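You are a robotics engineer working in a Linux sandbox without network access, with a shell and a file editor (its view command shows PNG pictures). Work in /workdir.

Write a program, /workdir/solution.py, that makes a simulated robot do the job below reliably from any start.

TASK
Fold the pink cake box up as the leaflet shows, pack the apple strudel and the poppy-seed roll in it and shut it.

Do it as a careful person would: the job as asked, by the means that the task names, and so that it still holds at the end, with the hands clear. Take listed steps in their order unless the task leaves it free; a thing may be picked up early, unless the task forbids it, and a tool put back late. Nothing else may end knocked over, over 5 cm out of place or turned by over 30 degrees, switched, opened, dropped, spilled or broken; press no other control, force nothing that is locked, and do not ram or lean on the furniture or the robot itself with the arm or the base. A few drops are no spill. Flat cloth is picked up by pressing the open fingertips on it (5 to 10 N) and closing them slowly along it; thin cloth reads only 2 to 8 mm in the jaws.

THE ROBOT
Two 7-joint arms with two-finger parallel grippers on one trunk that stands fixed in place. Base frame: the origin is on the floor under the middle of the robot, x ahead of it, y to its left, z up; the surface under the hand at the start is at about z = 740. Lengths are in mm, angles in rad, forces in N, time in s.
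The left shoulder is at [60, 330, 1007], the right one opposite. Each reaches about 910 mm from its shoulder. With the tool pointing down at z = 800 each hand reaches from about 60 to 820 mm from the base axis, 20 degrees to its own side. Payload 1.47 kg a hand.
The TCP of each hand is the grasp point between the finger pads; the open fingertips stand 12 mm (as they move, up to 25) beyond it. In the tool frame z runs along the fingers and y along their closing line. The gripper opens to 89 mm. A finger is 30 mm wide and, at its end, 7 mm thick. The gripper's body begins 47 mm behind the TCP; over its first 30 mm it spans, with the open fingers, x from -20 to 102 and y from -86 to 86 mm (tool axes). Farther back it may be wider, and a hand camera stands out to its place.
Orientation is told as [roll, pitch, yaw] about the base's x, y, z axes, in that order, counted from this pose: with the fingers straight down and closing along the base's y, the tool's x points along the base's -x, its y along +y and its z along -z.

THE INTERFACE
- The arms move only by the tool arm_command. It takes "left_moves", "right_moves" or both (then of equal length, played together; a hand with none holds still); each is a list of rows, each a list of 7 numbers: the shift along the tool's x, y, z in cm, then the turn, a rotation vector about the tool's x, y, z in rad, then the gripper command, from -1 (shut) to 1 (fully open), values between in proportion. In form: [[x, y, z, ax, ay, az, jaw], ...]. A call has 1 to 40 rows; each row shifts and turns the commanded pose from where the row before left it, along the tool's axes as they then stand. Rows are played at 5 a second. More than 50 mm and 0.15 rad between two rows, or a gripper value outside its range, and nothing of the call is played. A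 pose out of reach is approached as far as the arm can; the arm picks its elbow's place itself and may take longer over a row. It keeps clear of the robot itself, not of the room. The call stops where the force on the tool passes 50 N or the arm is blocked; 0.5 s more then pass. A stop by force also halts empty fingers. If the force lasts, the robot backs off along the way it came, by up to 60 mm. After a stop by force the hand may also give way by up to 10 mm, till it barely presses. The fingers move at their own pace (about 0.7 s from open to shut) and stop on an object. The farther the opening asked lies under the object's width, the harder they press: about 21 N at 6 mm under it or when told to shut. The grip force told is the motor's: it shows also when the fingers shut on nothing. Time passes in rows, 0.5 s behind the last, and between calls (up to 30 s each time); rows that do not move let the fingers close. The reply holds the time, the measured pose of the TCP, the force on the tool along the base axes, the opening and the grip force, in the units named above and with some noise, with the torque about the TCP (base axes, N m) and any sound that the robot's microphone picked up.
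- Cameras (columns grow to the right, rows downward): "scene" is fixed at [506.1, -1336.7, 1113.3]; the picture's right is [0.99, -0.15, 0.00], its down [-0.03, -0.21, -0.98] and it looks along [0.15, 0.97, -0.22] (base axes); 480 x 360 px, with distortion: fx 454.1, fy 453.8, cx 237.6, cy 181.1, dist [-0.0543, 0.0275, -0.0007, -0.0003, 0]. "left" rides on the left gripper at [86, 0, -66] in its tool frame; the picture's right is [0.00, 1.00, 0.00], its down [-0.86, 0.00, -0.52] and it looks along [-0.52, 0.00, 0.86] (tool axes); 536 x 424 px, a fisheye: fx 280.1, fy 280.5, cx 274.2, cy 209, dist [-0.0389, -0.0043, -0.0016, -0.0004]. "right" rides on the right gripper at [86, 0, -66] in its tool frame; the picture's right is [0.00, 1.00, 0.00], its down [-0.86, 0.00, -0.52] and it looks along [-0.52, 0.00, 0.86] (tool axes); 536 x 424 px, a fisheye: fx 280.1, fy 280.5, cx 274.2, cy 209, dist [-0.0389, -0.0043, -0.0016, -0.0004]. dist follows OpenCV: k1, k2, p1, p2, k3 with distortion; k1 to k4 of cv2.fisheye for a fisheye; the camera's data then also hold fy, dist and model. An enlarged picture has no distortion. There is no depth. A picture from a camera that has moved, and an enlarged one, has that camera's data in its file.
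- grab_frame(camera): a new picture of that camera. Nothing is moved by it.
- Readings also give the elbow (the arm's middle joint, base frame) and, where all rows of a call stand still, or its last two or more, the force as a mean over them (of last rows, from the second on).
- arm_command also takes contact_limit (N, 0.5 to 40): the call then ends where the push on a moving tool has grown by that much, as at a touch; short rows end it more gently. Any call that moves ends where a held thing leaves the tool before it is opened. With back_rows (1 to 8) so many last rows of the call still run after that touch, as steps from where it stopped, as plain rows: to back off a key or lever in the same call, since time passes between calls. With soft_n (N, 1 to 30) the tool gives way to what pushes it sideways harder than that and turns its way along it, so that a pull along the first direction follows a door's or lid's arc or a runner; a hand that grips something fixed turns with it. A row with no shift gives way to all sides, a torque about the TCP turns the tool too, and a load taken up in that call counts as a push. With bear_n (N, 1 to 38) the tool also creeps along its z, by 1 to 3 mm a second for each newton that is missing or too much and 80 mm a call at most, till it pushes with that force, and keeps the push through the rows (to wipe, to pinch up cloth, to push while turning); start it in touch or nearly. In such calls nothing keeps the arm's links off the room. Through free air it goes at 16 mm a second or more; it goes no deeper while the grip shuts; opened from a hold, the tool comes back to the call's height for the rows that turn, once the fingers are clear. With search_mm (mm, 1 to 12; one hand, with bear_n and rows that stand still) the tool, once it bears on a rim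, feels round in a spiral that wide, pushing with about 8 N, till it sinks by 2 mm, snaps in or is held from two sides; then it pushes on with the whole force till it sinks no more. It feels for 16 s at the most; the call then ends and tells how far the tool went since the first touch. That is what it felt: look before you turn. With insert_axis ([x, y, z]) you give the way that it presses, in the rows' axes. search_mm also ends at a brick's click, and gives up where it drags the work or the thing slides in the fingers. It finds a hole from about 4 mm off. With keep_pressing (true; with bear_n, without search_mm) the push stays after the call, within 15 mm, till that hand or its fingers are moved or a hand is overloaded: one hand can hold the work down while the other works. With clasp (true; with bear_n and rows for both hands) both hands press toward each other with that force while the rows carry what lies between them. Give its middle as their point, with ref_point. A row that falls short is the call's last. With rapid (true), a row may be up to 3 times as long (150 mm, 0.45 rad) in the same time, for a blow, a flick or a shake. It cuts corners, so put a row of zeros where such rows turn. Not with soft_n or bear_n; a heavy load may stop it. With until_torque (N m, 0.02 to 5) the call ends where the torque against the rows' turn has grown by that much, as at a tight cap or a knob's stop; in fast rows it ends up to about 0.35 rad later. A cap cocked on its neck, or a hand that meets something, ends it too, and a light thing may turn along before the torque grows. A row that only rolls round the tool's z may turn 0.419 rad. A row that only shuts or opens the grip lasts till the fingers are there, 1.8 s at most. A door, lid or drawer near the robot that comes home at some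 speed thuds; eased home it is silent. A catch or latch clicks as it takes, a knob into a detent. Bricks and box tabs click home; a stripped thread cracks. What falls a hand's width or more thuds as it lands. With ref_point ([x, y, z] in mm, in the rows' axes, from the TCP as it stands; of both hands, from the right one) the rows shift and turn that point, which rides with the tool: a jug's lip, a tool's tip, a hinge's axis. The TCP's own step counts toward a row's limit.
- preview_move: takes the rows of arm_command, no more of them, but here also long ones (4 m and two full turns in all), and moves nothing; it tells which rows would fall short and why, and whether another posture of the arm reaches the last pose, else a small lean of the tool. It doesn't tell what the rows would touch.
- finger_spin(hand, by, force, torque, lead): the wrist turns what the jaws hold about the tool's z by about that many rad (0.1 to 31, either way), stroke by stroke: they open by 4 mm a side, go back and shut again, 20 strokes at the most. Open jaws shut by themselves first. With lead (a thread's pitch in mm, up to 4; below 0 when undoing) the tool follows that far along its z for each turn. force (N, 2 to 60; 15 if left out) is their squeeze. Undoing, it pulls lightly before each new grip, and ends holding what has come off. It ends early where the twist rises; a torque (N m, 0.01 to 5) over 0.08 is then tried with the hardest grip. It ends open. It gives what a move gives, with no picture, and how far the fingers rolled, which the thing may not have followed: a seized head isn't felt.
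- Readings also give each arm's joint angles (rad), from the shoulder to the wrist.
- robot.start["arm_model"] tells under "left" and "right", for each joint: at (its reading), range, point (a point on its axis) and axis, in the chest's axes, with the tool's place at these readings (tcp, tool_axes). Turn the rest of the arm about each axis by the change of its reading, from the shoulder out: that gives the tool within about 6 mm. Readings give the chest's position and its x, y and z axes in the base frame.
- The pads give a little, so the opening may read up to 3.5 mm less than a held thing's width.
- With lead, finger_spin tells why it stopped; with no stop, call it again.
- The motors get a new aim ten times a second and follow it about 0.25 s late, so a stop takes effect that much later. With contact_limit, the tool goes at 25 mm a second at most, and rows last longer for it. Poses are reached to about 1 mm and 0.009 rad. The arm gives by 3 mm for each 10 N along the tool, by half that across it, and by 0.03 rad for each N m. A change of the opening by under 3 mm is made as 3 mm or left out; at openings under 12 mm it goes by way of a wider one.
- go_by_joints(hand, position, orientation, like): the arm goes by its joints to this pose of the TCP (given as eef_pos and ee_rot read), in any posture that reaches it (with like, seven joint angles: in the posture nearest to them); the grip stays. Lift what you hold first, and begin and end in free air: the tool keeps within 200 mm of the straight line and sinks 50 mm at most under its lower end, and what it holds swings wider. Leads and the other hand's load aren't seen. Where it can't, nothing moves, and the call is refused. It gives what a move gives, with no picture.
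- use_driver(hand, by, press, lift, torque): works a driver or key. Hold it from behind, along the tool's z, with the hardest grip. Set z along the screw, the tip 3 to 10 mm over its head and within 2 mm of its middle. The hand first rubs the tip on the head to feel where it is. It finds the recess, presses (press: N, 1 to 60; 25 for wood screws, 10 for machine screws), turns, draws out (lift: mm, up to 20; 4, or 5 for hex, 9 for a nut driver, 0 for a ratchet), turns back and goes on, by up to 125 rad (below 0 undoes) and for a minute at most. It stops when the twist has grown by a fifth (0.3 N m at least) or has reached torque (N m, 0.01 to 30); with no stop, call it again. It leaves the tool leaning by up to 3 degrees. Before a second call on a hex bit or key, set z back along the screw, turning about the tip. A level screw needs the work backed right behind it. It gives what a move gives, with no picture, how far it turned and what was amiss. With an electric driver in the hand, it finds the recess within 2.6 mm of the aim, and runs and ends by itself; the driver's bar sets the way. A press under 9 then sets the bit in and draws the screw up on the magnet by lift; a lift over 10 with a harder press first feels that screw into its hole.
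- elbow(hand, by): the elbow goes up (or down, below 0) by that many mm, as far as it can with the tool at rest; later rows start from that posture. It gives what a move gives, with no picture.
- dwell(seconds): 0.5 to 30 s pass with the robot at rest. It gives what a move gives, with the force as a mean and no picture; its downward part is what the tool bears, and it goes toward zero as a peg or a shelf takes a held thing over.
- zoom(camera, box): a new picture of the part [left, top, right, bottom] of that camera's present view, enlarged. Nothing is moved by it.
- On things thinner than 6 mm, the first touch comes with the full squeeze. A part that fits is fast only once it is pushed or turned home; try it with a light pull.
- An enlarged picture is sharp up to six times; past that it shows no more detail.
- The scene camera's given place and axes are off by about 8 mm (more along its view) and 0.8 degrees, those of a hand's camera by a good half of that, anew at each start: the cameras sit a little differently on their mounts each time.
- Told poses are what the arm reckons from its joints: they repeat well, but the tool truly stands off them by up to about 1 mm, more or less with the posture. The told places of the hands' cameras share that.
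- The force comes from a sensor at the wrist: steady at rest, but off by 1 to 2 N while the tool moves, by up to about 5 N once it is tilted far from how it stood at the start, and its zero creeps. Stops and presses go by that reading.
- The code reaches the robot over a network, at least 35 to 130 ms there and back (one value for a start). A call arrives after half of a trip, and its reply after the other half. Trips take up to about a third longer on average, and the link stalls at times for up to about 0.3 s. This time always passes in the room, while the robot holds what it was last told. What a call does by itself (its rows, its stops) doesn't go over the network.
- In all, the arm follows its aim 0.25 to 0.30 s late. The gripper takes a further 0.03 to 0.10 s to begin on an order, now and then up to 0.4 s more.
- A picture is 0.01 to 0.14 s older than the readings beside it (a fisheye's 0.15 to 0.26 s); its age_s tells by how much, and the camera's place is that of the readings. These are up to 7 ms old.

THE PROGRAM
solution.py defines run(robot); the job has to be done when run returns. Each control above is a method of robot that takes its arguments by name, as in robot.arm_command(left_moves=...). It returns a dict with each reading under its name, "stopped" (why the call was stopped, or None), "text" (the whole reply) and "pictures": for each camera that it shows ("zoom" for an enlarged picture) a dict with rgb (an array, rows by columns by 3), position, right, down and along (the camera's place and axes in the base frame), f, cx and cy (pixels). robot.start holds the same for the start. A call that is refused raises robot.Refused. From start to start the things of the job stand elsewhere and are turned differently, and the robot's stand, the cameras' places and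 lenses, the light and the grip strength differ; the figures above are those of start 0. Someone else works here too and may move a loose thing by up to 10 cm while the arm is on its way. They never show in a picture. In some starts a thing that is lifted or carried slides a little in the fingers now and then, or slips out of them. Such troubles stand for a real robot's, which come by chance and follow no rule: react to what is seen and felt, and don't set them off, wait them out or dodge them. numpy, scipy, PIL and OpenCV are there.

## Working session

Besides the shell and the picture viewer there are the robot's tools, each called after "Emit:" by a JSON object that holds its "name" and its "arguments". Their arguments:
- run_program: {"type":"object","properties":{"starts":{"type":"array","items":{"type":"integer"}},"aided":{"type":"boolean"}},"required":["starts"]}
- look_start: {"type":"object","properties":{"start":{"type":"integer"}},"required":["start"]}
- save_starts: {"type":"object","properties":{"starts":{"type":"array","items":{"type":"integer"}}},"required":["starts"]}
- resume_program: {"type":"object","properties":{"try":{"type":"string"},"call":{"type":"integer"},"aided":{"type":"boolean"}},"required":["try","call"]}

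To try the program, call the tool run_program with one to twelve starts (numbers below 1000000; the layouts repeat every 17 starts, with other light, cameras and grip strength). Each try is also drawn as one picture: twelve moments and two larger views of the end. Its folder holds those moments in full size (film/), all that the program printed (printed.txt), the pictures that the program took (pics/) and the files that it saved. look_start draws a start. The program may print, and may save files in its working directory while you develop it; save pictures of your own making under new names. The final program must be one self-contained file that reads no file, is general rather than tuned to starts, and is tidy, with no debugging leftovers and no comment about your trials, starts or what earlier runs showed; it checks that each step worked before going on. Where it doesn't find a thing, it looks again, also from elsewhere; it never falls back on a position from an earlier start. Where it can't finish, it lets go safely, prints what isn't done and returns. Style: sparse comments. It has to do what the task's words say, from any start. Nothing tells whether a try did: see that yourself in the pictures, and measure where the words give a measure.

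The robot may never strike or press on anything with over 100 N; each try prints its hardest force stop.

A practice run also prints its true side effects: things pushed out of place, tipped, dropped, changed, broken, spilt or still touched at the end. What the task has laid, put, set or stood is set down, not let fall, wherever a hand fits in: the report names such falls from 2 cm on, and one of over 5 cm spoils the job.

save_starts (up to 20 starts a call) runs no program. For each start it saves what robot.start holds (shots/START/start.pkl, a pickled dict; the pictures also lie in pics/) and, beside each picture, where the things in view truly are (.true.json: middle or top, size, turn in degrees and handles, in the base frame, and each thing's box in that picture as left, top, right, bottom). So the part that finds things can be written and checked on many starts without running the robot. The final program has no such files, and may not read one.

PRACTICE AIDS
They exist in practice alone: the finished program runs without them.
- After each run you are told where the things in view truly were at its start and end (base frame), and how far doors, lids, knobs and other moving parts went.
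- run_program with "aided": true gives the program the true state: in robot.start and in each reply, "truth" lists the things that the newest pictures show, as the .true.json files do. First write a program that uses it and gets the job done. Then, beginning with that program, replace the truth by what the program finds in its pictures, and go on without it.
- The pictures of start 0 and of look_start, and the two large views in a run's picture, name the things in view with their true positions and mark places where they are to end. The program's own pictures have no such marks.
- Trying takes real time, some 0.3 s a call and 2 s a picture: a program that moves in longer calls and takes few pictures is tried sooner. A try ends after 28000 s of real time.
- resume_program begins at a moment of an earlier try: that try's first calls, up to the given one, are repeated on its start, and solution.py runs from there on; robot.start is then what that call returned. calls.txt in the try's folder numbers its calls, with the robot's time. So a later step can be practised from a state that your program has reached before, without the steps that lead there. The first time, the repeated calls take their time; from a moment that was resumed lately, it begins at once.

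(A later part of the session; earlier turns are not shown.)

```bash
cd /workdir; ls; ls my; wc -l my/*.py; cat my/build.sh my/final.sh my/sum.sh my/state.py my/dev.py
```

```text
__pycache__
my
pics
runs
shots
solution.py
start0
a_motion.py
all_left_0.png
all_left_1.png
all_right_0.png
all_right_1.png
all_scene_0.png
all_scene_1.png
b_vision.py
blank.png
build.sh
c_job.py
c_job_old.py
c_job_v2.py
c_job_v3.py
c_job_v4.py
cam.py
cz.py
d_run.py
data.py
dev.py
ds.py
final.sh
full.py
geo.py
kin.py
lay.py
leaf.png
lib0.py
lib0_old.py
m.png
m2.png
mk.py
mont.py
r1.py
solution_v4.py
solution_v5.py
state.py
sum.sh
t1.py
t10.py
t11.pkl
t11.py
t12.py
t13.py
t14.py
t15.py
t16.py
t2.py
t3.py
t4.py
t5.py
t6.py
t7.py
t8.py
t9.py
v5
vis.py
x.py
   228 my/a_motion.py
   337 my/b_vision.py
   775 my/c_job.py
   164 my/c_job_old.py
   294 my/c_job_v2.py
   654 my/c_job_v3.py
   711 my/c_job_v4.py
    22 my/cam.py
    33 my/cz.py
    17 my/d_run.py
     8 my/data.py
    95 my/dev.py
    23 my/ds.py
     8 my/full.py
    18 my/geo.py
    35 my/kin.py
    27 my/lay.py
   140 my/lib0.py
   140 my/lib0_old.py
    11 my/mk.py
    13 my/mont.py
    29 my/r1.py
  1240 my/solution_v4.py
  1251 my/solution_v5.py
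     8 my/state.py
    18 my/t1.py
    21 my/t10.py
    40 my/t11.py
    13 my/t12.py
    38 my/t13.py
    23 my/t14.py
     7 my/t15.py
    28 my/t16.py
    26 my/t2.py
    27 my/t3.py
     6 my/t4.py
    24 my/t5.py
    11 my/t6.py
    11 my/t7.py
    21 my/t8.py
    11 my/t9.py
    38 my/vis.py
    56 my/x.py
  6700 total
#!/bin/bash
# usage: build.sh < run-part
cd /workdir; cat my/a_motion.py my/b_vision.py my/c_job.py my/dev.py > solution.py; cat >> solution.py; python3 -m py_compile solution.py
#!/bin/bash
cd /workdir
cat my/a_motion.py my/b_vision.py my/c_job.py my/d_run.py | grep -v -E "^\s*dbg\(|print\('   " > solution.py
python3 -m py_compile solution.py && python3 -m pyflakes solution.py 2>/dev/null; grep -n -E "dbg|truth|open\(" solution.py; wc solution.py
#!/bin/bash
# short view of a run's log
for d in /workdir/runs/$1*; do echo "== $d"; grep -E "Once more|STOP|SOUND|Given up|folded, packed|While|Traceback|Error|  !|${2:-zzzz}" $d/log.txt | grep -v "changed by as much" | cut -c1-${3:-170}; done
# usage: state.py RUN NAME|time  -> prints STATE = ... (and the call to stderr)
import sys,glob,base64,os
d=glob.glob(f'/workdir/runs/{sys.argv[1]}*')[0]
try:
    t=float(sys.argv[2]); f=min(glob.glob(d+'/t0*.state')+glob.glob(d+'/t1*.state'),key=lambda f:abs(float(os.path.basename(f)[1:-6])-t)); t=float(os.path.basename(f)[1:-6])
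    print(f,[l for l in open(d+'/calls.txt') if 'grab' in l and abs(float(l.split()[1])-t)<0.3],file=sys.stderr)
except ValueError: f=f'{d}/{sys.argv[2]}.state'
print(f"import base64; STATE = base64.b64decode({base64.b64encode(open(f,'rb').read())!r})")


# ---- development only ----
from PIL import Image
import builtins
def print(*a):
    with open('log.txt', 'a') as f: builtins.print(*a, file=f)
    if str(a[0]).startswith(('Once', 'Given', 'The box', 'While')): builtins.print(*a)
np.set_printoptions(precision=1, suppress=True, linewidth=200)
MODEL = {'left': {'at': [0.67108, -0.30072, -0.26512, 2.22599, -0.08343, 1.20794, -2.69461], 'range': [[-3.05433, 3.05433], [-2.02458, 2.05949], [-3.05433, 3.05433], [-0.05236, 3.15905], [-3.05433, 3.05433], [-1.65806, 3.10669], [-3.05433, 3.05433]], 'point': [[60.0, 330.0, 0.0], [60.0, 330.0, 0.0], [-8.0, 384.0, 279.9], [38.5, 364.6, 294.9], [354.7, 220.2, 245.4], [354.7, 220.2, 245.4], [423.3, 187.4, 148.3]], 'axis': [[0.0, 0.0, -1.0], [0.6218, 0.7832, 0.0], [0.2319, -0.1841, -0.9551], [0.4041, 0.9114, -0.0776], [-0.843, 0.404, 0.3553], [0.4323, 0.9017, 0.0004], [0.0002, -0.0005, 1.0]], 'slides': [False, False, False, False, False, False, False], 'tcp': [423.2, 187.5, -1.5], 'tool_axes': [[-1.0, 0.0, 0.0002], [0.0, 1.0, 0.0005], [-0.0002, 0.0005, -1.0]]}, 'right': {'at': [1.39155, -0.5681, -0.7957, 2.07939, -0.39567, 1.48772, -2.42793], 'range': [[-3.05433, 3.05433], [-2.02458, 2.05949], [-3.05433, 3.05433], [-0.05236, 3.15905], [-3.05433, 3.05433], [-1.65806, 3.10669], [-3.05433, 3.05433]], 'point': [[60.0, -330.0, 0.0], [60.0, -330.0, 0.0], [31.9, -485.1, 247.0], [74.3, -461.3, 266.7], [356.0, -256.2, 310.1], [356.0, -256.2, 310.1], [413.5, -206.3, 213.2]], 'axis': [[0.0, 0.0, 1.0], [-0.984, 0.1783, 0.0], [-0.0959, -0.5294, 0.8429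], [-0.5813, 0.7172, 0.3843], [0.7525, 0.6535, -0.0816], [-0.6557, 0.755, 0.0002], [0.001, 0.0011, -1.0]], 'slides': [False, False, False, False, False, False, False], 'tcp': [413.7, -206.1, 63.4], 'tool_axes': [[-1.0, -0.0015, -0.001], [-0.0015, 1.0, 0.0011], [0.001, 0.0011, -1.0]]}}
TRUTH = {}
_note = Motion.note
def _dev_note(self, reply):
    for t in reply.get('truth') or []:
        TRUTH[t['name'].replace('pink cake box ', '')] = t
    extra = [l for l in reply.get('text', '').split('\n') if 'approached' in l or 'clear of' in l]
    if extra: print('  !', extra[0][:230], [np.round(reply[h + '_joint angles'], 2).tolist() for h in HANDS if extra[0].startswith(h)])
    if reply.get('stopped'): print('  STOP', str(reply['stopped'])[:200])
    for l in reply.get('text', '').split('\n'):
        if any(w in l for w in ('sound', 'click', 'heard', 'thud', 'crack')): print('  SOUND', l[:150])
    return _note(self, reply)
Motion.note = _dev_note
def angles():
    b = TRUTH.get('pink cake box')
    if not b: return ''
    if not hasattr(angles, 'last'): angles.last = {}
    new = {n: round(t['now']) for n, t in TRUTH.items() if 'now' in t}
    changed = [n for n in new if abs(new[n] - angles.last.get(n, 0)) > 1]
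    angles.last.update({n: new[n] for n in changed})
    short = lambda n: n.replace('right', 'R').replace('left', 'L').replace('front', 'f').replace('back', 'b').replace(' ', '')
    return ' '.join(f"{short(n)}={t['now']:.0f}" for n, t in TRUTH.items() if n in changed) + f" |{b['centre'][0]:.0f} {b['centre'][1]:.0f} {(b['yaw'] + 360) % 360 - 180:.0f}" + (f" z={b['centre'][2]} tilt={b['tilt']}" if b['tilt'] or b['centre'][2] > 742 else '')
def dbg(job, label, hand=None, *more):
    s = ''
    if hand:
        p, _ = job.pose(hand); B = job.box.R
        s = f"p={B.T @ (p - job.box.origin)} e={B.T @ (p - job.aim[hand][0])} F={B.T @ job.force(hand)} w={job.width(hand)}"
    print(f"{job.now['time']:.0f}", label, s, *more, angles())

import pickle, time as _time
NAMES = {n: n.replace('near', 'right').replace('far', 'left').replace('wing', 'lid wing').replace('flap', 'lid flap') for n in Box.PANELS}
def true_box(T=None):
    T = T or TRUTH
    if 'pink cake box' not in T: return None
    b = T['pink cake box']; box = Box(*b['centre'][:2], (b['yaw'] + 360) % 360 - 180)
    for n, m in NAMES.items():
        if m in T and 'now' in T[m]: box.angles[n] = T[m]['now'] if abs(T[m]['now']) > 0.3 else 0.0
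    if b.get('tilt'): box.origin = box.at(0, 96.5 * (1 - cos(b['tilt'])), 0)
    return box
LOG = {'n': 0, 'calls': 0}
_look = Sight.look
def _dev_look(self, hand):
    view = _look(self, hand)
    LOG['n'] += 1
    import traceback
    who = '_'.join(f.name for f in traceback.extract_stack()[:-1] if f.name not in ('run', '<module>', 'work', 'attempt', 'watch', 'ready', '<lambda>') and f.filename == _look.__code__.co_filename and not f.name.startswith('_dev'))
    pickle.dump(dict(picture=view.lens, hand=hand, mount=self.mount[hand].copy(), wood=self.wood[hand], truth=dict(TRUTH), fresh=[t['name'] for t in self.now.get('truth') or []], who=who,
                     on_back=self.box.on_back, box=(self.box.origin, self.box.yaw, dict(self.box.angles)), pastries=[(p.name, p.origin, p.yaw) for p in self.pastries], time=self.now['time']), open(f"v{LOG['n']:03d}.pkl", 'wb'))
    return view
Sight.look = _dev_look
_fit = fit
def fit(thing, views, loose=None, mounts=(), **k):
    r = _fit(thing, views, loose, mounts, **k)
    if loose is None and not mounts and not k and isinstance(thing, Box): return r
    s = f"    v{LOG['n']} {thing.name[:5]} share={r[0]:.2f} doubt={r[1]:.1f}"
    if isinstance(thing, Box):
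        t = true_box()
        s += f" err={np.r_[thing.origin[:2] - t.origin[:2], thing.yaw - t.yaw]}" if t else f" at={np.r_[thing.origin[:2], thing.yaw]}"
        if loose: s += ' ' + ' '.join(f"{n}={a:.0f}" + (f"/{t.angles[n]:.0f}" if t else '') for n, a in thing.angles.items() if (abs(a - t.angles[n]) > 4 if t else abs(a - fit.last.get(n, 0)) > 3))
        if loose: fit.last = dict(thing.angles)
        if len(mounts): s += f" mount={mounts[0]}"
    elif thing.name in TRUTH:
        t = TRUTH[thing.name]; s += f" err={thing.origin + 15 * Z - t['centre']} {(thing.yaw - t['yaw']) % 180 - 90:.0f}"
    else: s += f" at={thing.origin} {thing.yaw:.0f}"
    print(s)
    return r
fit.last = {}
def save_state(job, name):
    pickle.dump({k: getattr(job, k, None) for k in ('mount', 'wood', 'edge')} | dict(on_back=job.box.on_back, locked=job.locked, box=(job.box.origin, job.box.yaw, job.box.angles), goal=job.goal.origin,
                pastries=[(p.name, p.origin, p.yaw) for p in job.pastries]), open(name + '.state', 'wb'))
def make(robot, state=None):
    robot.start.setdefault('arm_model', MODEL)
    robot.start.setdefault('chest position', [0, 0, 1007.1])
    job = Job(robot); job.note({'text': '', **robot.start})
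    if state:
        d = pickle.loads(state)
        job.mount, job.wood, job.edge, job.goal = d['mount'], d['wood'], d['edge'], Frame(*d['goal'][:2], 0)
        job.box.origin, job.box.yaw, job.box.angles = d['box']; job.box.on_back = d.get('on_back', False); job.locked = d.get('locked', False)
        job.pastries = [Pastry(n, o[0], o[1], y, o[2]) for n, o, y in d['pastries']]
    return job

_inspect = Sight.inspect
def _dev_inspect(self, *a, **k):
    _inspect(self, *a, **k)
    if hasattr(self, 'goal'): save_state(self, f"t{self.now['time']:07.1f}")
Sight.inspect = _dev_inspect
```

```bash
cd /workdir; cat my/a_motion.py
```

```text
import copy
import re
from functools import partial

import cv2
import numpy as np
from scipy import ndimage
from scipy.optimize import least_squares
from scipy.spatial.transform import Rotation as Rot

X, Y, Z = np.eye(3)
DOWN = np.diag([-1.0, 1.0, -1.0])
HANDS = ('left', 'right')
OTHER = {'left': 'right', 'right': 'left'}
JOINT_GIVE = np.array([0.2, 0.7, 2.0, 1.0, 5.7, 3.6, 0.0]) * 1e-6


class Upset(Exception):
    """A step went wrong and is to be begun again."""


class Failed(Exception):
    """The job cannot be finished."""


def vec(*v):
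    return np.array(v, float)


def unit(v):
    return v / np.linalg.norm(v)


def sin(deg):
    return np.sin(np.radians(deg))


def cos(deg):
    return np.cos(np.radians(deg))


def turn(axis, deg):
    return Rot.from_rotvec(np.radians(deg) * unit(axis)).as_matrix()


def upright(camera_side):
    """Tool axes with the fingers down and the camera on the given side."""
    x = unit(camera_side * vec(1, 1, 0))
    return np.array([x, np.cross(-Z, x), -Z]).T


def leaning(R, toward, deg):
    return turn(np.cross(Z, toward), deg) @ R


def raised(pose, by):
    return pose[0] + by * Z, pose[1], pose[2]


def tip_length(width):
    """How far the fingertips stand beyond the TCP at this opening."""
    return np.sqrt(55.0 ** 2 - (width / 2 - 9) ** 2) - 29.9


def tip_corner(R, way):
    """From the TCP to that corner of the shut fingers' end which leads along the way."""
    return R @ (vec(15, 7, 0) * np.clip(R.T @ way * 20, -1, 1) + vec(0, 0, tip_length(0)))


def cut_into_rows(start, poses, step):
    """The way from the start through the poses in short steps: as poses, and as rows for the robot."""
    (p, R, width), way, rows = start, [], []
    for target, tool, opening in poses:
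        spin = Rot.from_matrix(R.T @ tool).as_rotvec()
        n = int(np.ceil(max(np.linalg.norm(target - p) / step, np.linalg.norm(spin) / 0.13, 1e-9)))
        for i in range(1, n + 1):
            jaw = width + (opening - width) * i / n
            rows.append([float(v) for v in (*(R.T @ (target - p) / n / 10), *(spin / n), np.clip(jaw / 44.5 - 1, -1, 1))])
            R = R @ Rot.from_rotvec(spin / n).as_matrix()
            way.append((p + (target - p) * i / n, R, jaw))
        p, R, width = way[-1] = target, tool, opening
    return way, rows


class Arm:
    """Kinematics of one arm, to ask for postures that are far from the joints' ends."""

    def __init__(self, model, chest):
        self.zero = np.array(model['at'])
        self.points = np.array(model['point']) + chest
        self.axes = np.array([unit(np.array(a, float)) for a in model['axis']])
        self.tcp = np.array(model['tcp']) + chest
        self.tool = Rot.from_matrix(np.array(model['tool_axes']).T).as_matrix()
        self.shoulder = self.points[0]

    def forward(self, q):
        R, t, points, axes = np.eye(3), np.zeros(3), [], []
        for point, axis, angle in zip(self.points, self.axes, q - self.zero):
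            points.append(R @ point + t)
            axes.append(R @ axis)
            E = cv2.Rodrigues(axis * angle)[0]
            t, R = t + R @ (point - E @ point), R @ E
        return R @ self.tcp + t, R @ self.tool, np.array(points), np.array(axes)

    def posture(self, p, R):
        wrist = p - 247 * R[:, 2] - self.shoulder
        heading, sign = np.arctan2(wrist[1], wrist[0]), np.sign(self.axes[0, 2])
        roll = (heading - np.arctan2(R[1, 0], R[0, 0]) + np.pi) % (2 * np.pi) - np.pi
        q = vec(sign * heading, 0.3, 0, 1.5, 0, 1.2, sign * roll)
        for i in range(50):
            at, tool, points, axes = self.forward(q)
            error = np.r_[(p - at) / 300, cv2.Rodrigues(R @ tool.T)[0].ravel()]
            J = np.vstack([np.cross(axes, at - points).T / 300, axes.T])
            inverse = J.T @ np.linalg.inv(J @ J.T + 1e-4 * np.eye(6))
            step = inverse @ error
            if i < 38:
                step -= (np.eye(7) - inverse @ J) @ (q * vec(0, 0, 0.4, 0, 0.2, 0, 0))
            q += step * min(1, 0.4 / (np.abs(step).max() + 1e-9))
        return q


class Motion:
    """Moves the hands through poses (position, tool axes, opening) given in the base frame."""

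    def __init__(self, robot):
        self.robot, self.now = robot, robot.start
        chest = np.array(robot.start['chest position'], float)
        self.arm = {h: Arm(robot.start['arm_model'][h], chest) for h in HANDS}
        self.aim = {h: (*self.pose(h), min(self.width(h), 89)) for h in HANDS}
        self.last, self.parked, self.clicks = 'left', set(), 0

    def note(self, reply):
        if 'left_eef_pos' in reply:
            self.now = reply
        self.clicks += sum(line.count('click') for line in reply['text'].splitlines() if line.startswith('heard'))
        return reply

    def call(self, control, **arguments):
        try:
            return self.note(getattr(self.robot, control)(**arguments))
        except self.robot.Refused as refusal:
            raise Upset(str(refusal))

    def pose(self, hand):
        R = Rot.from_euler('xyz', self.now[hand + '_ee_rot']).as_matrix() @ DOWN
        return np.array(self.now[hand + '_eef_pos'], float), R

    def width(self, hand):
        return self.now[hand + '_gripper_width']

    def force(self, hand):
        return np.array(self.now[hand + '_ft_force'], float)

    def sync(self, hand):
        self.aim[hand] = (*self.pose(hand), self.aim[hand][2])

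    def against(self, hand, pose, force):
        """What to ask for, so that the arm stands at the pose while the force bears on the fingertips."""
        p, R, opening = pose
        at, _, points, axes = self.arm[hand].forward(np.array(self.now[hand + '_joint angles']))
        J = np.vstack([np.cross(axes, at - points).T, axes.T])
        give = J @ (JOINT_GIVE * (J.T @ np.r_[force, np.cross(24 * R[:, 2], force)]))
        shift = give[:3] + 0.06 * force + 0.3 * R[:, 2] * (R[:, 2] @ force)
        return p - shift, Rot.from_rotvec(-give[3:]).as_matrix() @ R, opening

    def go(self, hand, *poses, step=40, **options):
        """Runs straight through the poses."""
        self.last = hand
        self.parked.discard(hand)
        for _ in range(20):
            way, rows = cut_into_rows(self.aim[hand], poses, step)
            reply = self.call('arm_command', **{hand + '_moves': rows[:40]}, **options)
            stop = reply['stopped'] or ''
            done = int(re.search(r'row (\d+)', stop)[1]) - 1 if 'left the tool' in stop else min(len(rows), 40)
            self.aim[hand] = target = way[min(done, len(way) - 1, 39)]
            if stop or 'approached as far as' in reply['text']:
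                for halted in HANDS if 'is now the measured one' in stop else [hand]:
                    self.sync(halted)
                if 'left the tool' in stop:
                    self.carry_on(hand)
                elif stop or np.linalg.norm(self.aim[hand][0] - target[0]) > 12:
                    raise Upset(stop or f'the {hand} hand fell short of a pose')
            poses = way[done:]
            if not poses:
                return
        raise Upset(f'the {hand} hand is stopped again and again')

    def carry_on(self, hand):
        """Called where the robot tells that something has left the fingers, as card that they only brush does."""

    def shift(self, hand, by, **options):
        p, R, opening = self.aim[hand]
        self.go(hand, (p + by, R, opening), **options)

    def jaws(self, hand, opening):
        p, R, _ = self.aim[hand]
        self.go(hand, *[(p, R, opening)] * 2)

    def travel(self, hand, pose):
        """Goes through free air to the pose, in a fresh posture."""
        p, R, opening = pose
        self.parked.discard(hand)
        self.call('go_by_joints', hand=hand, position=p.tolist(), like=self.arm[hand].posture(p, R).tolist(),
                  orientation=Rot.from_matrix(R @ DOWN).as_euler('xyz').tolist())
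        if self.now['stopped']:
            self.sync(hand)
            raise Upset(self.now['stopped'])
        self.aim[hand] = p, R, self.aim[hand][2]
        if abs(opening - self.aim[hand][2]) > 1:
            self.jaws(hand, opening)

    def park(self, hand):
        if hand not in self.parked:
            self.travel(hand, (vec(400, 380 if hand == 'left' else -540, 1030), upright(X), self.aim[hand][2]))
            self.parked.add(hand)

    def lean_needed(self, hand, point, upright_reach=680):
        """The way to the shoulder, and by how much the tool must lean that way to reach the point."""
        way = (self.arm[hand].shoulder - point) * vec(1, 1, 0)
        return unit(way), float(np.degrees(np.arcsin(np.clip((np.linalg.norm(way) - upright_reach) / 271, 0, 0.82))))

    def lean_along(self, hand, point, way, least=0):
        """By how much the tool must lean along the way to reach the point."""
        offset = (point - self.arm[hand].shoulder) * vec(1, 1, 0)
        return next((a for a in range(least, 40) if np.linalg.norm(offset + 271 * sin(a) * way) < 660), 40)

    def wait(self, seconds):
        self.call('dwell', seconds=seconds)
```

```bash
cd /workdir; cat my/b_vision.py
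```

```text
COUNTER = 740.0
BOARD = COUNTER + 14
CARD = 3.0
SPLAYED = -35.0


def mirrored(*half):
    return np.array([*half, *[(-x, y) for x, y in half[::-1]]], float)


def cut_pattern():
    """Each panel of the flat blank: its parent, the way out from its crease, and its outline, begun on the crease."""
    panels = {
        'floor': (None, Y, mirrored((91.5, -96.5), (91.5, 96.5))),
        'front wall': ('floor', Y, mirrored((94, 96.5), (94, 144.5))),
        'wall top': ('front wall', Y, mirrored((90, 144.5), (90, 151.5))),
        'inner wall': ('wall top', Y, mirrored((90, 151.5), (87, 196.5), (69, 196.5), (69, 199.5), (34, 199.5), (34, 196.5))),
        'back wall': ('floor', -Y, mirrored((91.5, -96.5), (91.5, -144.5))),
        'lid': ('back wall', -Y, mirrored((87, -144.5), (87, -327.5))),
        'flap': ('lid', -Y, mirrored((81.5, -327.5), (70, -367)))}
    for name, sign in (('near', -1), ('far', 1)):
        side = name + ' side'
        for panel, parent, way, outline in (
                ('side', 'floor', sign * X, ((91.5, -93.3), (139.5, -93.3), (139.5, 93.3), (91.5, 93.3))),
                ('front ear', side, Y, ((95, 93.3), (138.5, 93.3), (138.5, 132), (128.5, 152), (95, 152))),
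                ('back ear', side, -Y, ((95, -93.3), (138.5, -93.3), (138.5, -128), (128, -147.5), (95, -147.5))),
                ('wing', 'lid', sign * X, ((87, -150.5), (94, -152.5), (102, -157.5), (109, -164.5), (118, -177.5),
                                           (126, -194.5), (126, -305), (87, -320)))):
            panels[f'{name} {panel}'] = parent, way, np.array(outline, float) * (sign, 1)
    return panels


def grid(xs, ys):
    return np.stack(np.meshgrid(xs, ys, [0.0]), -1).reshape(-1, 3)


def steps(half, step):
    return np.arange(-(half // step), half // step + 1) * float(step)


class Sheet:
    """A flat outline, with points along its rim and over its face."""

    def __init__(self, outline, thickness):
        self.thickness = thickness
        corners = np.c_[outline, np.zeros(len(outline))]
        sense = np.sign(cv2.contourArea(outline.astype(np.float32), True))
        loop, rim, normal = [], [], []
        for a, b in zip(corners, np.roll(corners, -1, 0)):
            length = np.linalg.norm(b - a)
            loop += list(np.linspace(a, b, 1 + int(length / 12), endpoint=False))
            for s in steps(length / 2 - 3, 5):
                rim.append((a + b) / 2 + s * unit(b - a))
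                normal.append(sense * np.cross(unit(b - a), Z))
        self.loop, self.rim, self.normal = np.array(loop), np.array(rim), np.array(normal)
        half = np.ptp(outline, axis=0) / 2
        points = (corners.min(0) + corners.max(0)) / 2 + grid(steps(half[0] - 2, 20), steps(half[1] - 2, 20))
        self.face = points[[cv2.pointPolygonTest(outline.astype(np.float32), (x, y), False) > 0 for x, y, _ in points]]


class Frame:
    """A place on the counter and a turn about the vertical."""

    def __init__(self, x, y, yaw, z=COUNTER):
        self.origin, self.yaw = vec(x, y, z), yaw

    @property
    def R(self):
        return turn(Z, self.yaw)

    def at(self, *p):
        return self.origin + self.R @ vec(*p)

    def way(self, x, y):
        return self.R @ vec(x, y, 0)

    def local(self, point):
        return (point - self.origin) @ self.R


class Box(Frame):
    """The box as it is folded so far. Its origin lies under the middle of its floor, y points to the front wall."""

    name = 'pink cake box'
    PANELS = cut_pattern()
    SHEETS = {name: Sheet(outline, CARD) for name, (_, _, outline) in PANELS.items()}

    def __init__(self, *place):
        super().__init__(*place)
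        self.angles = dict.fromkeys(self.PANELS, 0.0)
        self.on_back = False

    @property
    def raised(self):
        return self.on_back or self.angles['back wall'] > 0

    def tray(self, tilt):
        """The axes and the middle of the floor when the box is rocked back by so much."""
        R = self.R @ turn(X, tilt)
        return R, self.at(0, -96.5, CARD / 2) + 96.5 * R[:, 1]

    def parts(self):
        placed = {None: self.tray(self.on_back * self.angles['back wall'])}
        for name, (parent, way, outline) in self.PANELS.items():
            R, t = placed[parent]
            if self.angles[name]:
                fold, hinge = turn(vec(way[1], -way[0], 0), self.angles[name]), vec(*outline[0], 0)
                R, t = R @ fold, t + R @ (hinge - fold @ hinge)
            placed[name] = R, t
        return [(self.SHEETS[name], *placed[name]) for name in self.PANELS]

    def holds(self, thing):
        return np.abs(self.local(thing.origin)[:2]).max() < 85

    def probes(self):
        points = np.vstack([sheet.face @ R.T + t for sheet, R, t in self.parts()])
        return self.local(points), np.full(len(points), 1 / len(points))

    @staticmethod
    def colour(view):
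        """How much each pixel has the thing's colour, how that counts in a search, and where it can be told."""
        return view.pink, np.clip(4 * view.pink - 2.8, -1, 1) * view.known, view.known


class Pastry(Frame):
    """A bar with rounded edges, 150 mm long along its x."""

    LAYERS = [(z, Sheet(mirrored((x, -y), (x, y)), 0)) for x, y, z in ((74, 25, 12), (74, 25, 21), (74, 18, 29))]

    def __init__(self, name, *place):
        super().__init__(*place)
        self.name = name

    def parts(self):
        return [(sheet, self.R, self.origin + height * Z) for height, sheet in self.LAYERS]

    @staticmethod
    def probes():
        groups = ((grid(steps(64, 16), (-15, 0, 15)) + 26 * Z, 1), (grid(steps(64, 16), (-41, 41)) + 12 * Z, -0.6),
                  (grid((-92, 92), (-15, 0, 15)) + 12 * Z, -0.6))
        return np.vstack([points for points, _ in groups]), np.hstack([[weight / len(points)] * len(points) for points, weight in groups])

    def colour(self, view):
        tint, match = (view.brown, view.brown) if self.name == 'poppy-seed roll' else (view.bright, view.crust)
        return tint, np.clip(match, 0, 1) * view.known, view.clear


def mottling(image):
    """How much the image varies in every direction at once, as spots do but neither edges nor grain."""
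    dy, dx = np.gradient(cv2.GaussianBlur(image, (0, 0), 1.5) - cv2.GaussianBlur(image, (0, 0), 5))
    xx, xy, yy = (cv2.GaussianBlur(product, (0, 0), 3) for product in (dx * dx, dx * dy, dy * dy))
    return np.sqrt(np.maximum((xx + yy) / 2 - np.hypot((xx - yy) / 2, xy), 0))


class View:
    """A hand camera's picture. `mount` corrects the camera's told place (mm) and axes (degrees)."""

    def __init__(self, picture, mount):
        self.lens, self.mount = picture, mount
        self.told = np.array([picture[k] for k in ('right', 'down', 'along')], float).T
        self.rgb = cv2.GaussianBlur(picture['rgb'].astype(np.float32), (0, 0), 0.8) + 1

    @property
    def eye(self):
        return np.array(self.lens['position'], float) + self.told @ self.mount[:3]

    def project(self, points):
        lens = self.lens
        x, y, z = np.moveaxis((points - self.eye) @ (self.told @ cv2.Rodrigues(np.radians(self.mount[3:]))[0]), -1, 0)
        r = np.sqrt(x * x + y * y) + 1e-9
        t = np.minimum(np.arctan2(r, z), 1.5)
        scale = t * np.polyval([*lens['dist'][::-1], 1], t * t) / r
        return np.stack([lens['cx'] + lens['f'] * x * scale, lens['cy'] + lens['fy'] * y * scale], -1)

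    @staticmethod
    def read(image, pixels):
        flat = pixels.reshape(-1, pixels.shape[-2], 2).astype(np.float32)
        return cv2.remap(image, flat, None, cv2.INTER_LINEAR).reshape(*pixels.shape[:-1], *image.shape[2:])

    def wood(self):
        """The colour of the counter's top."""
        colours = self.read(self.rgb, self.project(grid(range(450, 750, 10), range(-400, 400, 10)) + COUNTER * Z))
        R, G, B = colours.T
        return np.median(colours[(G > 35) & (B < 0.86 * G) & (R < 1.6 * G)], axis=0)

    def sort_colours(self, wood):
        R, G, B = np.moveaxis(self.rgb / wood, -1, 0)
        red, blue = R / G, B / G
        rows, columns = np.indices(G.shape)
        down, right = (rows - self.lens['cy']) / self.lens['fy'], (columns - self.lens['cx']) / self.lens['f']
        dark = ndimage.binary_dilation(ndimage.binary_opening(R < 0.24, iterations=3), iterations=2)
        grey = ndimage.binary_dilation(ndimage.binary_opening((red < 0.93) & (blue > 1.2), iterations=3), iterations=3)
        self.clear = ((down < 0.58) & (np.hypot(down, right) < 0.98) & ~dark).astype(np.float32)
        self.known = self.clear * ~grey
        self.pink = np.clip(np.minimum((blue - 1) / 0.5, (3.38 * red + 1.42 * blue - 4.8) / 0.8), 0, 1.5)
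        brown = np.clip(np.minimum(np.log(R / B) / 0.55, np.log(red) / 0.3), 0, 1.2)
        glossy = cv2.morphologyEx(cv2.blur(brown, (3, 3)), cv2.MORPH_CLOSE, cv2.getStructuringElement(cv2.MORPH_ELLIPSE, (45, 45)))
        self.brown = np.maximum(brown, glossy * np.clip((red - 0.98) / 0.06, 0, 1) * (self.pink < 0.7) * (G < 1.1))
        self.woody = np.where((np.abs(red - 1) < 0.08) & (np.abs(blue - 1) < 0.12) & (G > 0.5), 1, -1) * self.known * (self.pink < 0.8)
        exposure = np.median(np.r_[G[self.woody > 0], 1])
        self.bright = np.clip(np.log(R / exposure) / 0.3, -2, 2) - 2 * self.pink
        around = cv2.medianBlur(np.clip(self.rgb[..., 1], 1, 255).astype(np.uint8), 161)
        paler = np.log(self.rgb[..., 1] / around) / 0.25
        mottled = mottling(np.log(R / B))
        mottled = (mottled - np.median(np.r_[mottled[self.woody > 0], 0])) / 0.003
        self.crust = np.clip([paler, mottled, 1 - np.maximum(blue - 1.33, red - 1.05) / 0.1], 0, 1).prod(0)

    def faces(self, thing):
        """The thing's sheets, each moved to its face that looks at the camera."""
        eye = self.eye
        return [(sheet, R, t + R[:, 2] * np.sign((eye - t) @ R[:, 2]) * sheet.thickness / 2) for sheet, R, t in thing.parts()]

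    def draw(self, thing):
        mask = np.zeros(self.known.shape, np.float32)
        for sheet, R, t in self.faces(thing):
            cv2.fillPoly(mask, [np.round(self.project(sheet.loop @ R.T + t) * 16).astype(np.int32)], 1, shift=4)
        return mask

    def rim(self, thing, outward=0):
        return self.project(np.vstack([(sheet.rim + outward * sheet.normal) @ R.T + t for sheet, R, t in self.faces(thing)]))

    def edges(self, thing, reach):
        """For the points of the thing's silhouette: their numbers, the normals, and where the picture has the edge."""
        rim, mask = self.rim(thing), self.draw(thing)
        ahead = self.project(np.vstack([(sheet.rim + np.cross(Z, sheet.normal)) @ R.T + t for sheet, R, t in self.faces(thing)])) - rim
        normal = ahead[:, ::-1] * (1, -1) / (np.linalg.norm(ahead, axis=1, keepdims=True) + 1e-9)
        normal *= np.where(((self.rim(thing, 1) - rim) * normal).sum(1, keepdims=True) < 0, -1, 1)
        across = steps(reach + 4, 0.5)
        lines = rim[:, None] + across[:, None] * normal[:, None]
        drawn = self.read(mask, lines)
        free = (drawn[:, (across >= 1.5) & (across <= 6)].max(1) < 0.5) & (drawn[:, (across <= -1) & (across >= -4)].min(1) > 0.5)
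        tint, _, known = (self.read(image, lines) for image in thing.colour(self))
        known = ndimage.minimum_filter1d(known, 15) > 0.9
        step = ndimage.correlate1d(tint, np.r_[np.ones(6), 0, -np.ones(6)] / 6, mode='nearest') * known
        step[:, np.abs(across) > reach] = 0
        best = np.argmax(step * (1 - 0.3 * np.abs(across) / reach), axis=1)
        fall = np.maximum(-np.gradient(tint, axis=1), 0) ** 2 * (np.abs(across - across[best, None]) <= 2.5) + 1e-12
        expected = free & known[:, len(across) // 2]
        found = np.flatnonzero(free & (step[np.arange(len(best)), best] > 0.3))
        return found, normal[found], (rim + normal * (fall @ across / fall.sum(1))[:, None])[found], expected.sum()


def sweep(thing, views, half, step, turns, edge=-np.inf):
    """The best place within reach of the thing's present one, for each of the turns, best first."""
    points, weights = thing.probes()
    shifts, found = grid(steps(half[0], step), steps(half[1], step)), []
    maps = [thing.colour(view)[1] for view in views]
    for yaw in thing.yaw + turns:
        places = thing.origin + shifts[:, None] + points @ turn(Z, yaw).T
        score = sum(view.read(image, view.project(places)) @ weights for view, image in zip(views, maps)) / len(views)
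        score -= 1e-5 * (np.linalg.norm(shifts, axis=1) + 3 * abs(yaw - thing.yaw)) + (thing.origin[0] + shifts[:, 0] < edge)
        found.append((score.max(), thing.origin + shifts[score.argmax()], yaw))
    return sorted(found, key=lambda f: -f[0])


def search(thing, views, half, turns, edge):
    """Moves the thing to where it covers its colour best, behind the counter's edge."""
    finer = []
    for _, thing.origin, thing.yaw in sweep(thing, views, half, 14, turns, edge)[:4]:
        finer.append(sweep(thing, views, (16, 16), 4, steps(6, 2))[0])
    score, thing.origin, thing.yaw = max(finer, key=lambda f: f[0])
    return score


def fit(thing, views, loose=None, mounts=(), near=100):
    """Lays the thing's silhouette on the pictures' edges. Frees the loose panels by so many degrees, and the mounts.

    Returns the share of the silhouette that lies on an edge, and how far off the thing's ends may be."""
    loose = loose or {}
    first = np.r_[thing.origin[:2], thing.yaw, [thing.angles[name] for name in loose], np.zeros(6 * len(mounts))]
    doubt = np.r_[near, near, near / 3, list(loose.values()), np.tile([3, 3, 3, 0.4, 0.4, 0.4], len(mounts))]

    def misfit(values):
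        thing.origin, thing.yaw = vec(*values[:2], thing.origin[2]), values[2]
        for name, angle in zip(loose, values[3:]):
            thing.angles[name] = angle
        for mount, part in zip(mounts, values[3 + len(loose):].reshape(-1, 6)):
            mount[:] = part
        off = np.concatenate([((view.rim(thing)[found] - edge) * normal).sum(1) for view, (found, normal, edge, _) in zip(views, seen)])
        return np.r_[np.sign(off) * np.sqrt(np.log1p((off / scale) ** 2)) * scale / 2, (values - first) / doubt]

    values = first.copy()
    values[len(first) - 6 * len(mounts):] = np.ravel(mounts)
    for reach, scale in ((14, 4), (8, 2), (4, 1), (3, 0.7)):
        seen = [view.edges(thing, reach) for view in views]
        result = least_squares(misfit, values, x_scale=doubt, max_nfev=8)
        values = result.x
        off = misfit(values)[:-len(first)]
    spread = np.linalg.inv(result.jac.T @ result.jac)
    share = (np.abs(off) < 0.45).sum() / max(sum(s[3] for s in seen), 30)
    return share, np.sqrt(spread[0, 0] + spread[1, 1] + 3.5 ** 2 * spread[2, 2])


def lengthwise(view, pastry, image, end):
    """Shifts along the pastry, and what the image holds that far beyond its end."""
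    shifts = steps(30, 1)
    points = grid(end * (75 + shifts), steps(12, 3)) + 28 * Z
    return shifts, view.read(image, view.project(pastry.origin + points @ pastry.R.T)).reshape(-1, len(shifts)).mean(0)


def centre(pastry, view):
    """Slides the pastry along itself to where both of its ends lie on an edge."""
    falls = []
    for end in (1, -1):
        shifts, tint = lengthwise(view, pastry, pastry.colour(view)[0], end)
        falls.append(ndimage.correlate1d(tint, [1, 1, 1, 1, 0, -1, -1, -1, -1], mode='nearest')[::end])
    pastry.origin = pastry.at(shifts[np.argmax(np.sqrt(np.maximum(falls, 0.1)).prod(0))], 0, 0)


def scan(box, view, panels):
    """Sets the panels to the angle whose silhouette fits the picture best."""
    angles, scores = np.arange(0, 121, 3), []
    for angle in angles:
        box.angles.update(dict.fromkeys(panels, float(angle)))
        scores.append((view.draw(box) * box.colour(view)[1]).sum())
    box.angles.update(dict.fromkeys(panels, float(angles[np.argmax(np.array(scores) - 0.1 * np.abs(angles - 90))])))


def scan_ear(box, view, ear):
    """An ear that is folded in shows as the line of its cut edge over the pink floor."""
    angles, scores = np.arange(30, 121, 3), []
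    x, y = np.sign(box.PANELS[ear][2][0])
    line = np.array([[(138.5 * x, along * y, off) for along in range(104, 131, 2)] for off in (-4.5, 0, 4.5)])
    for angle in angles:
        box.angles[ear] = float(angle)
        _, R, t = box.parts()[list(box.PANELS).index(ear)]
        before, on, behind = view.read(view.pink, view.project(line @ R.T + t)).mean(1)
        scores.append(min(before, behind) - on)
    box.angles[ear] = float(angles[np.argmax(scores)]) if max(scores) > 0.25 else SPLAYED


def counter_edge(views):
    xs = np.arange(250, 600, 2.0)
    votes = sum(view.read(view.woody, view.project(grid(xs, range(-450, 400, 10)) + COUNTER * Z)) for view in views)
    return xs[np.argmin(np.cumsum(votes.reshape(-1, len(xs)).sum(0)))]
```

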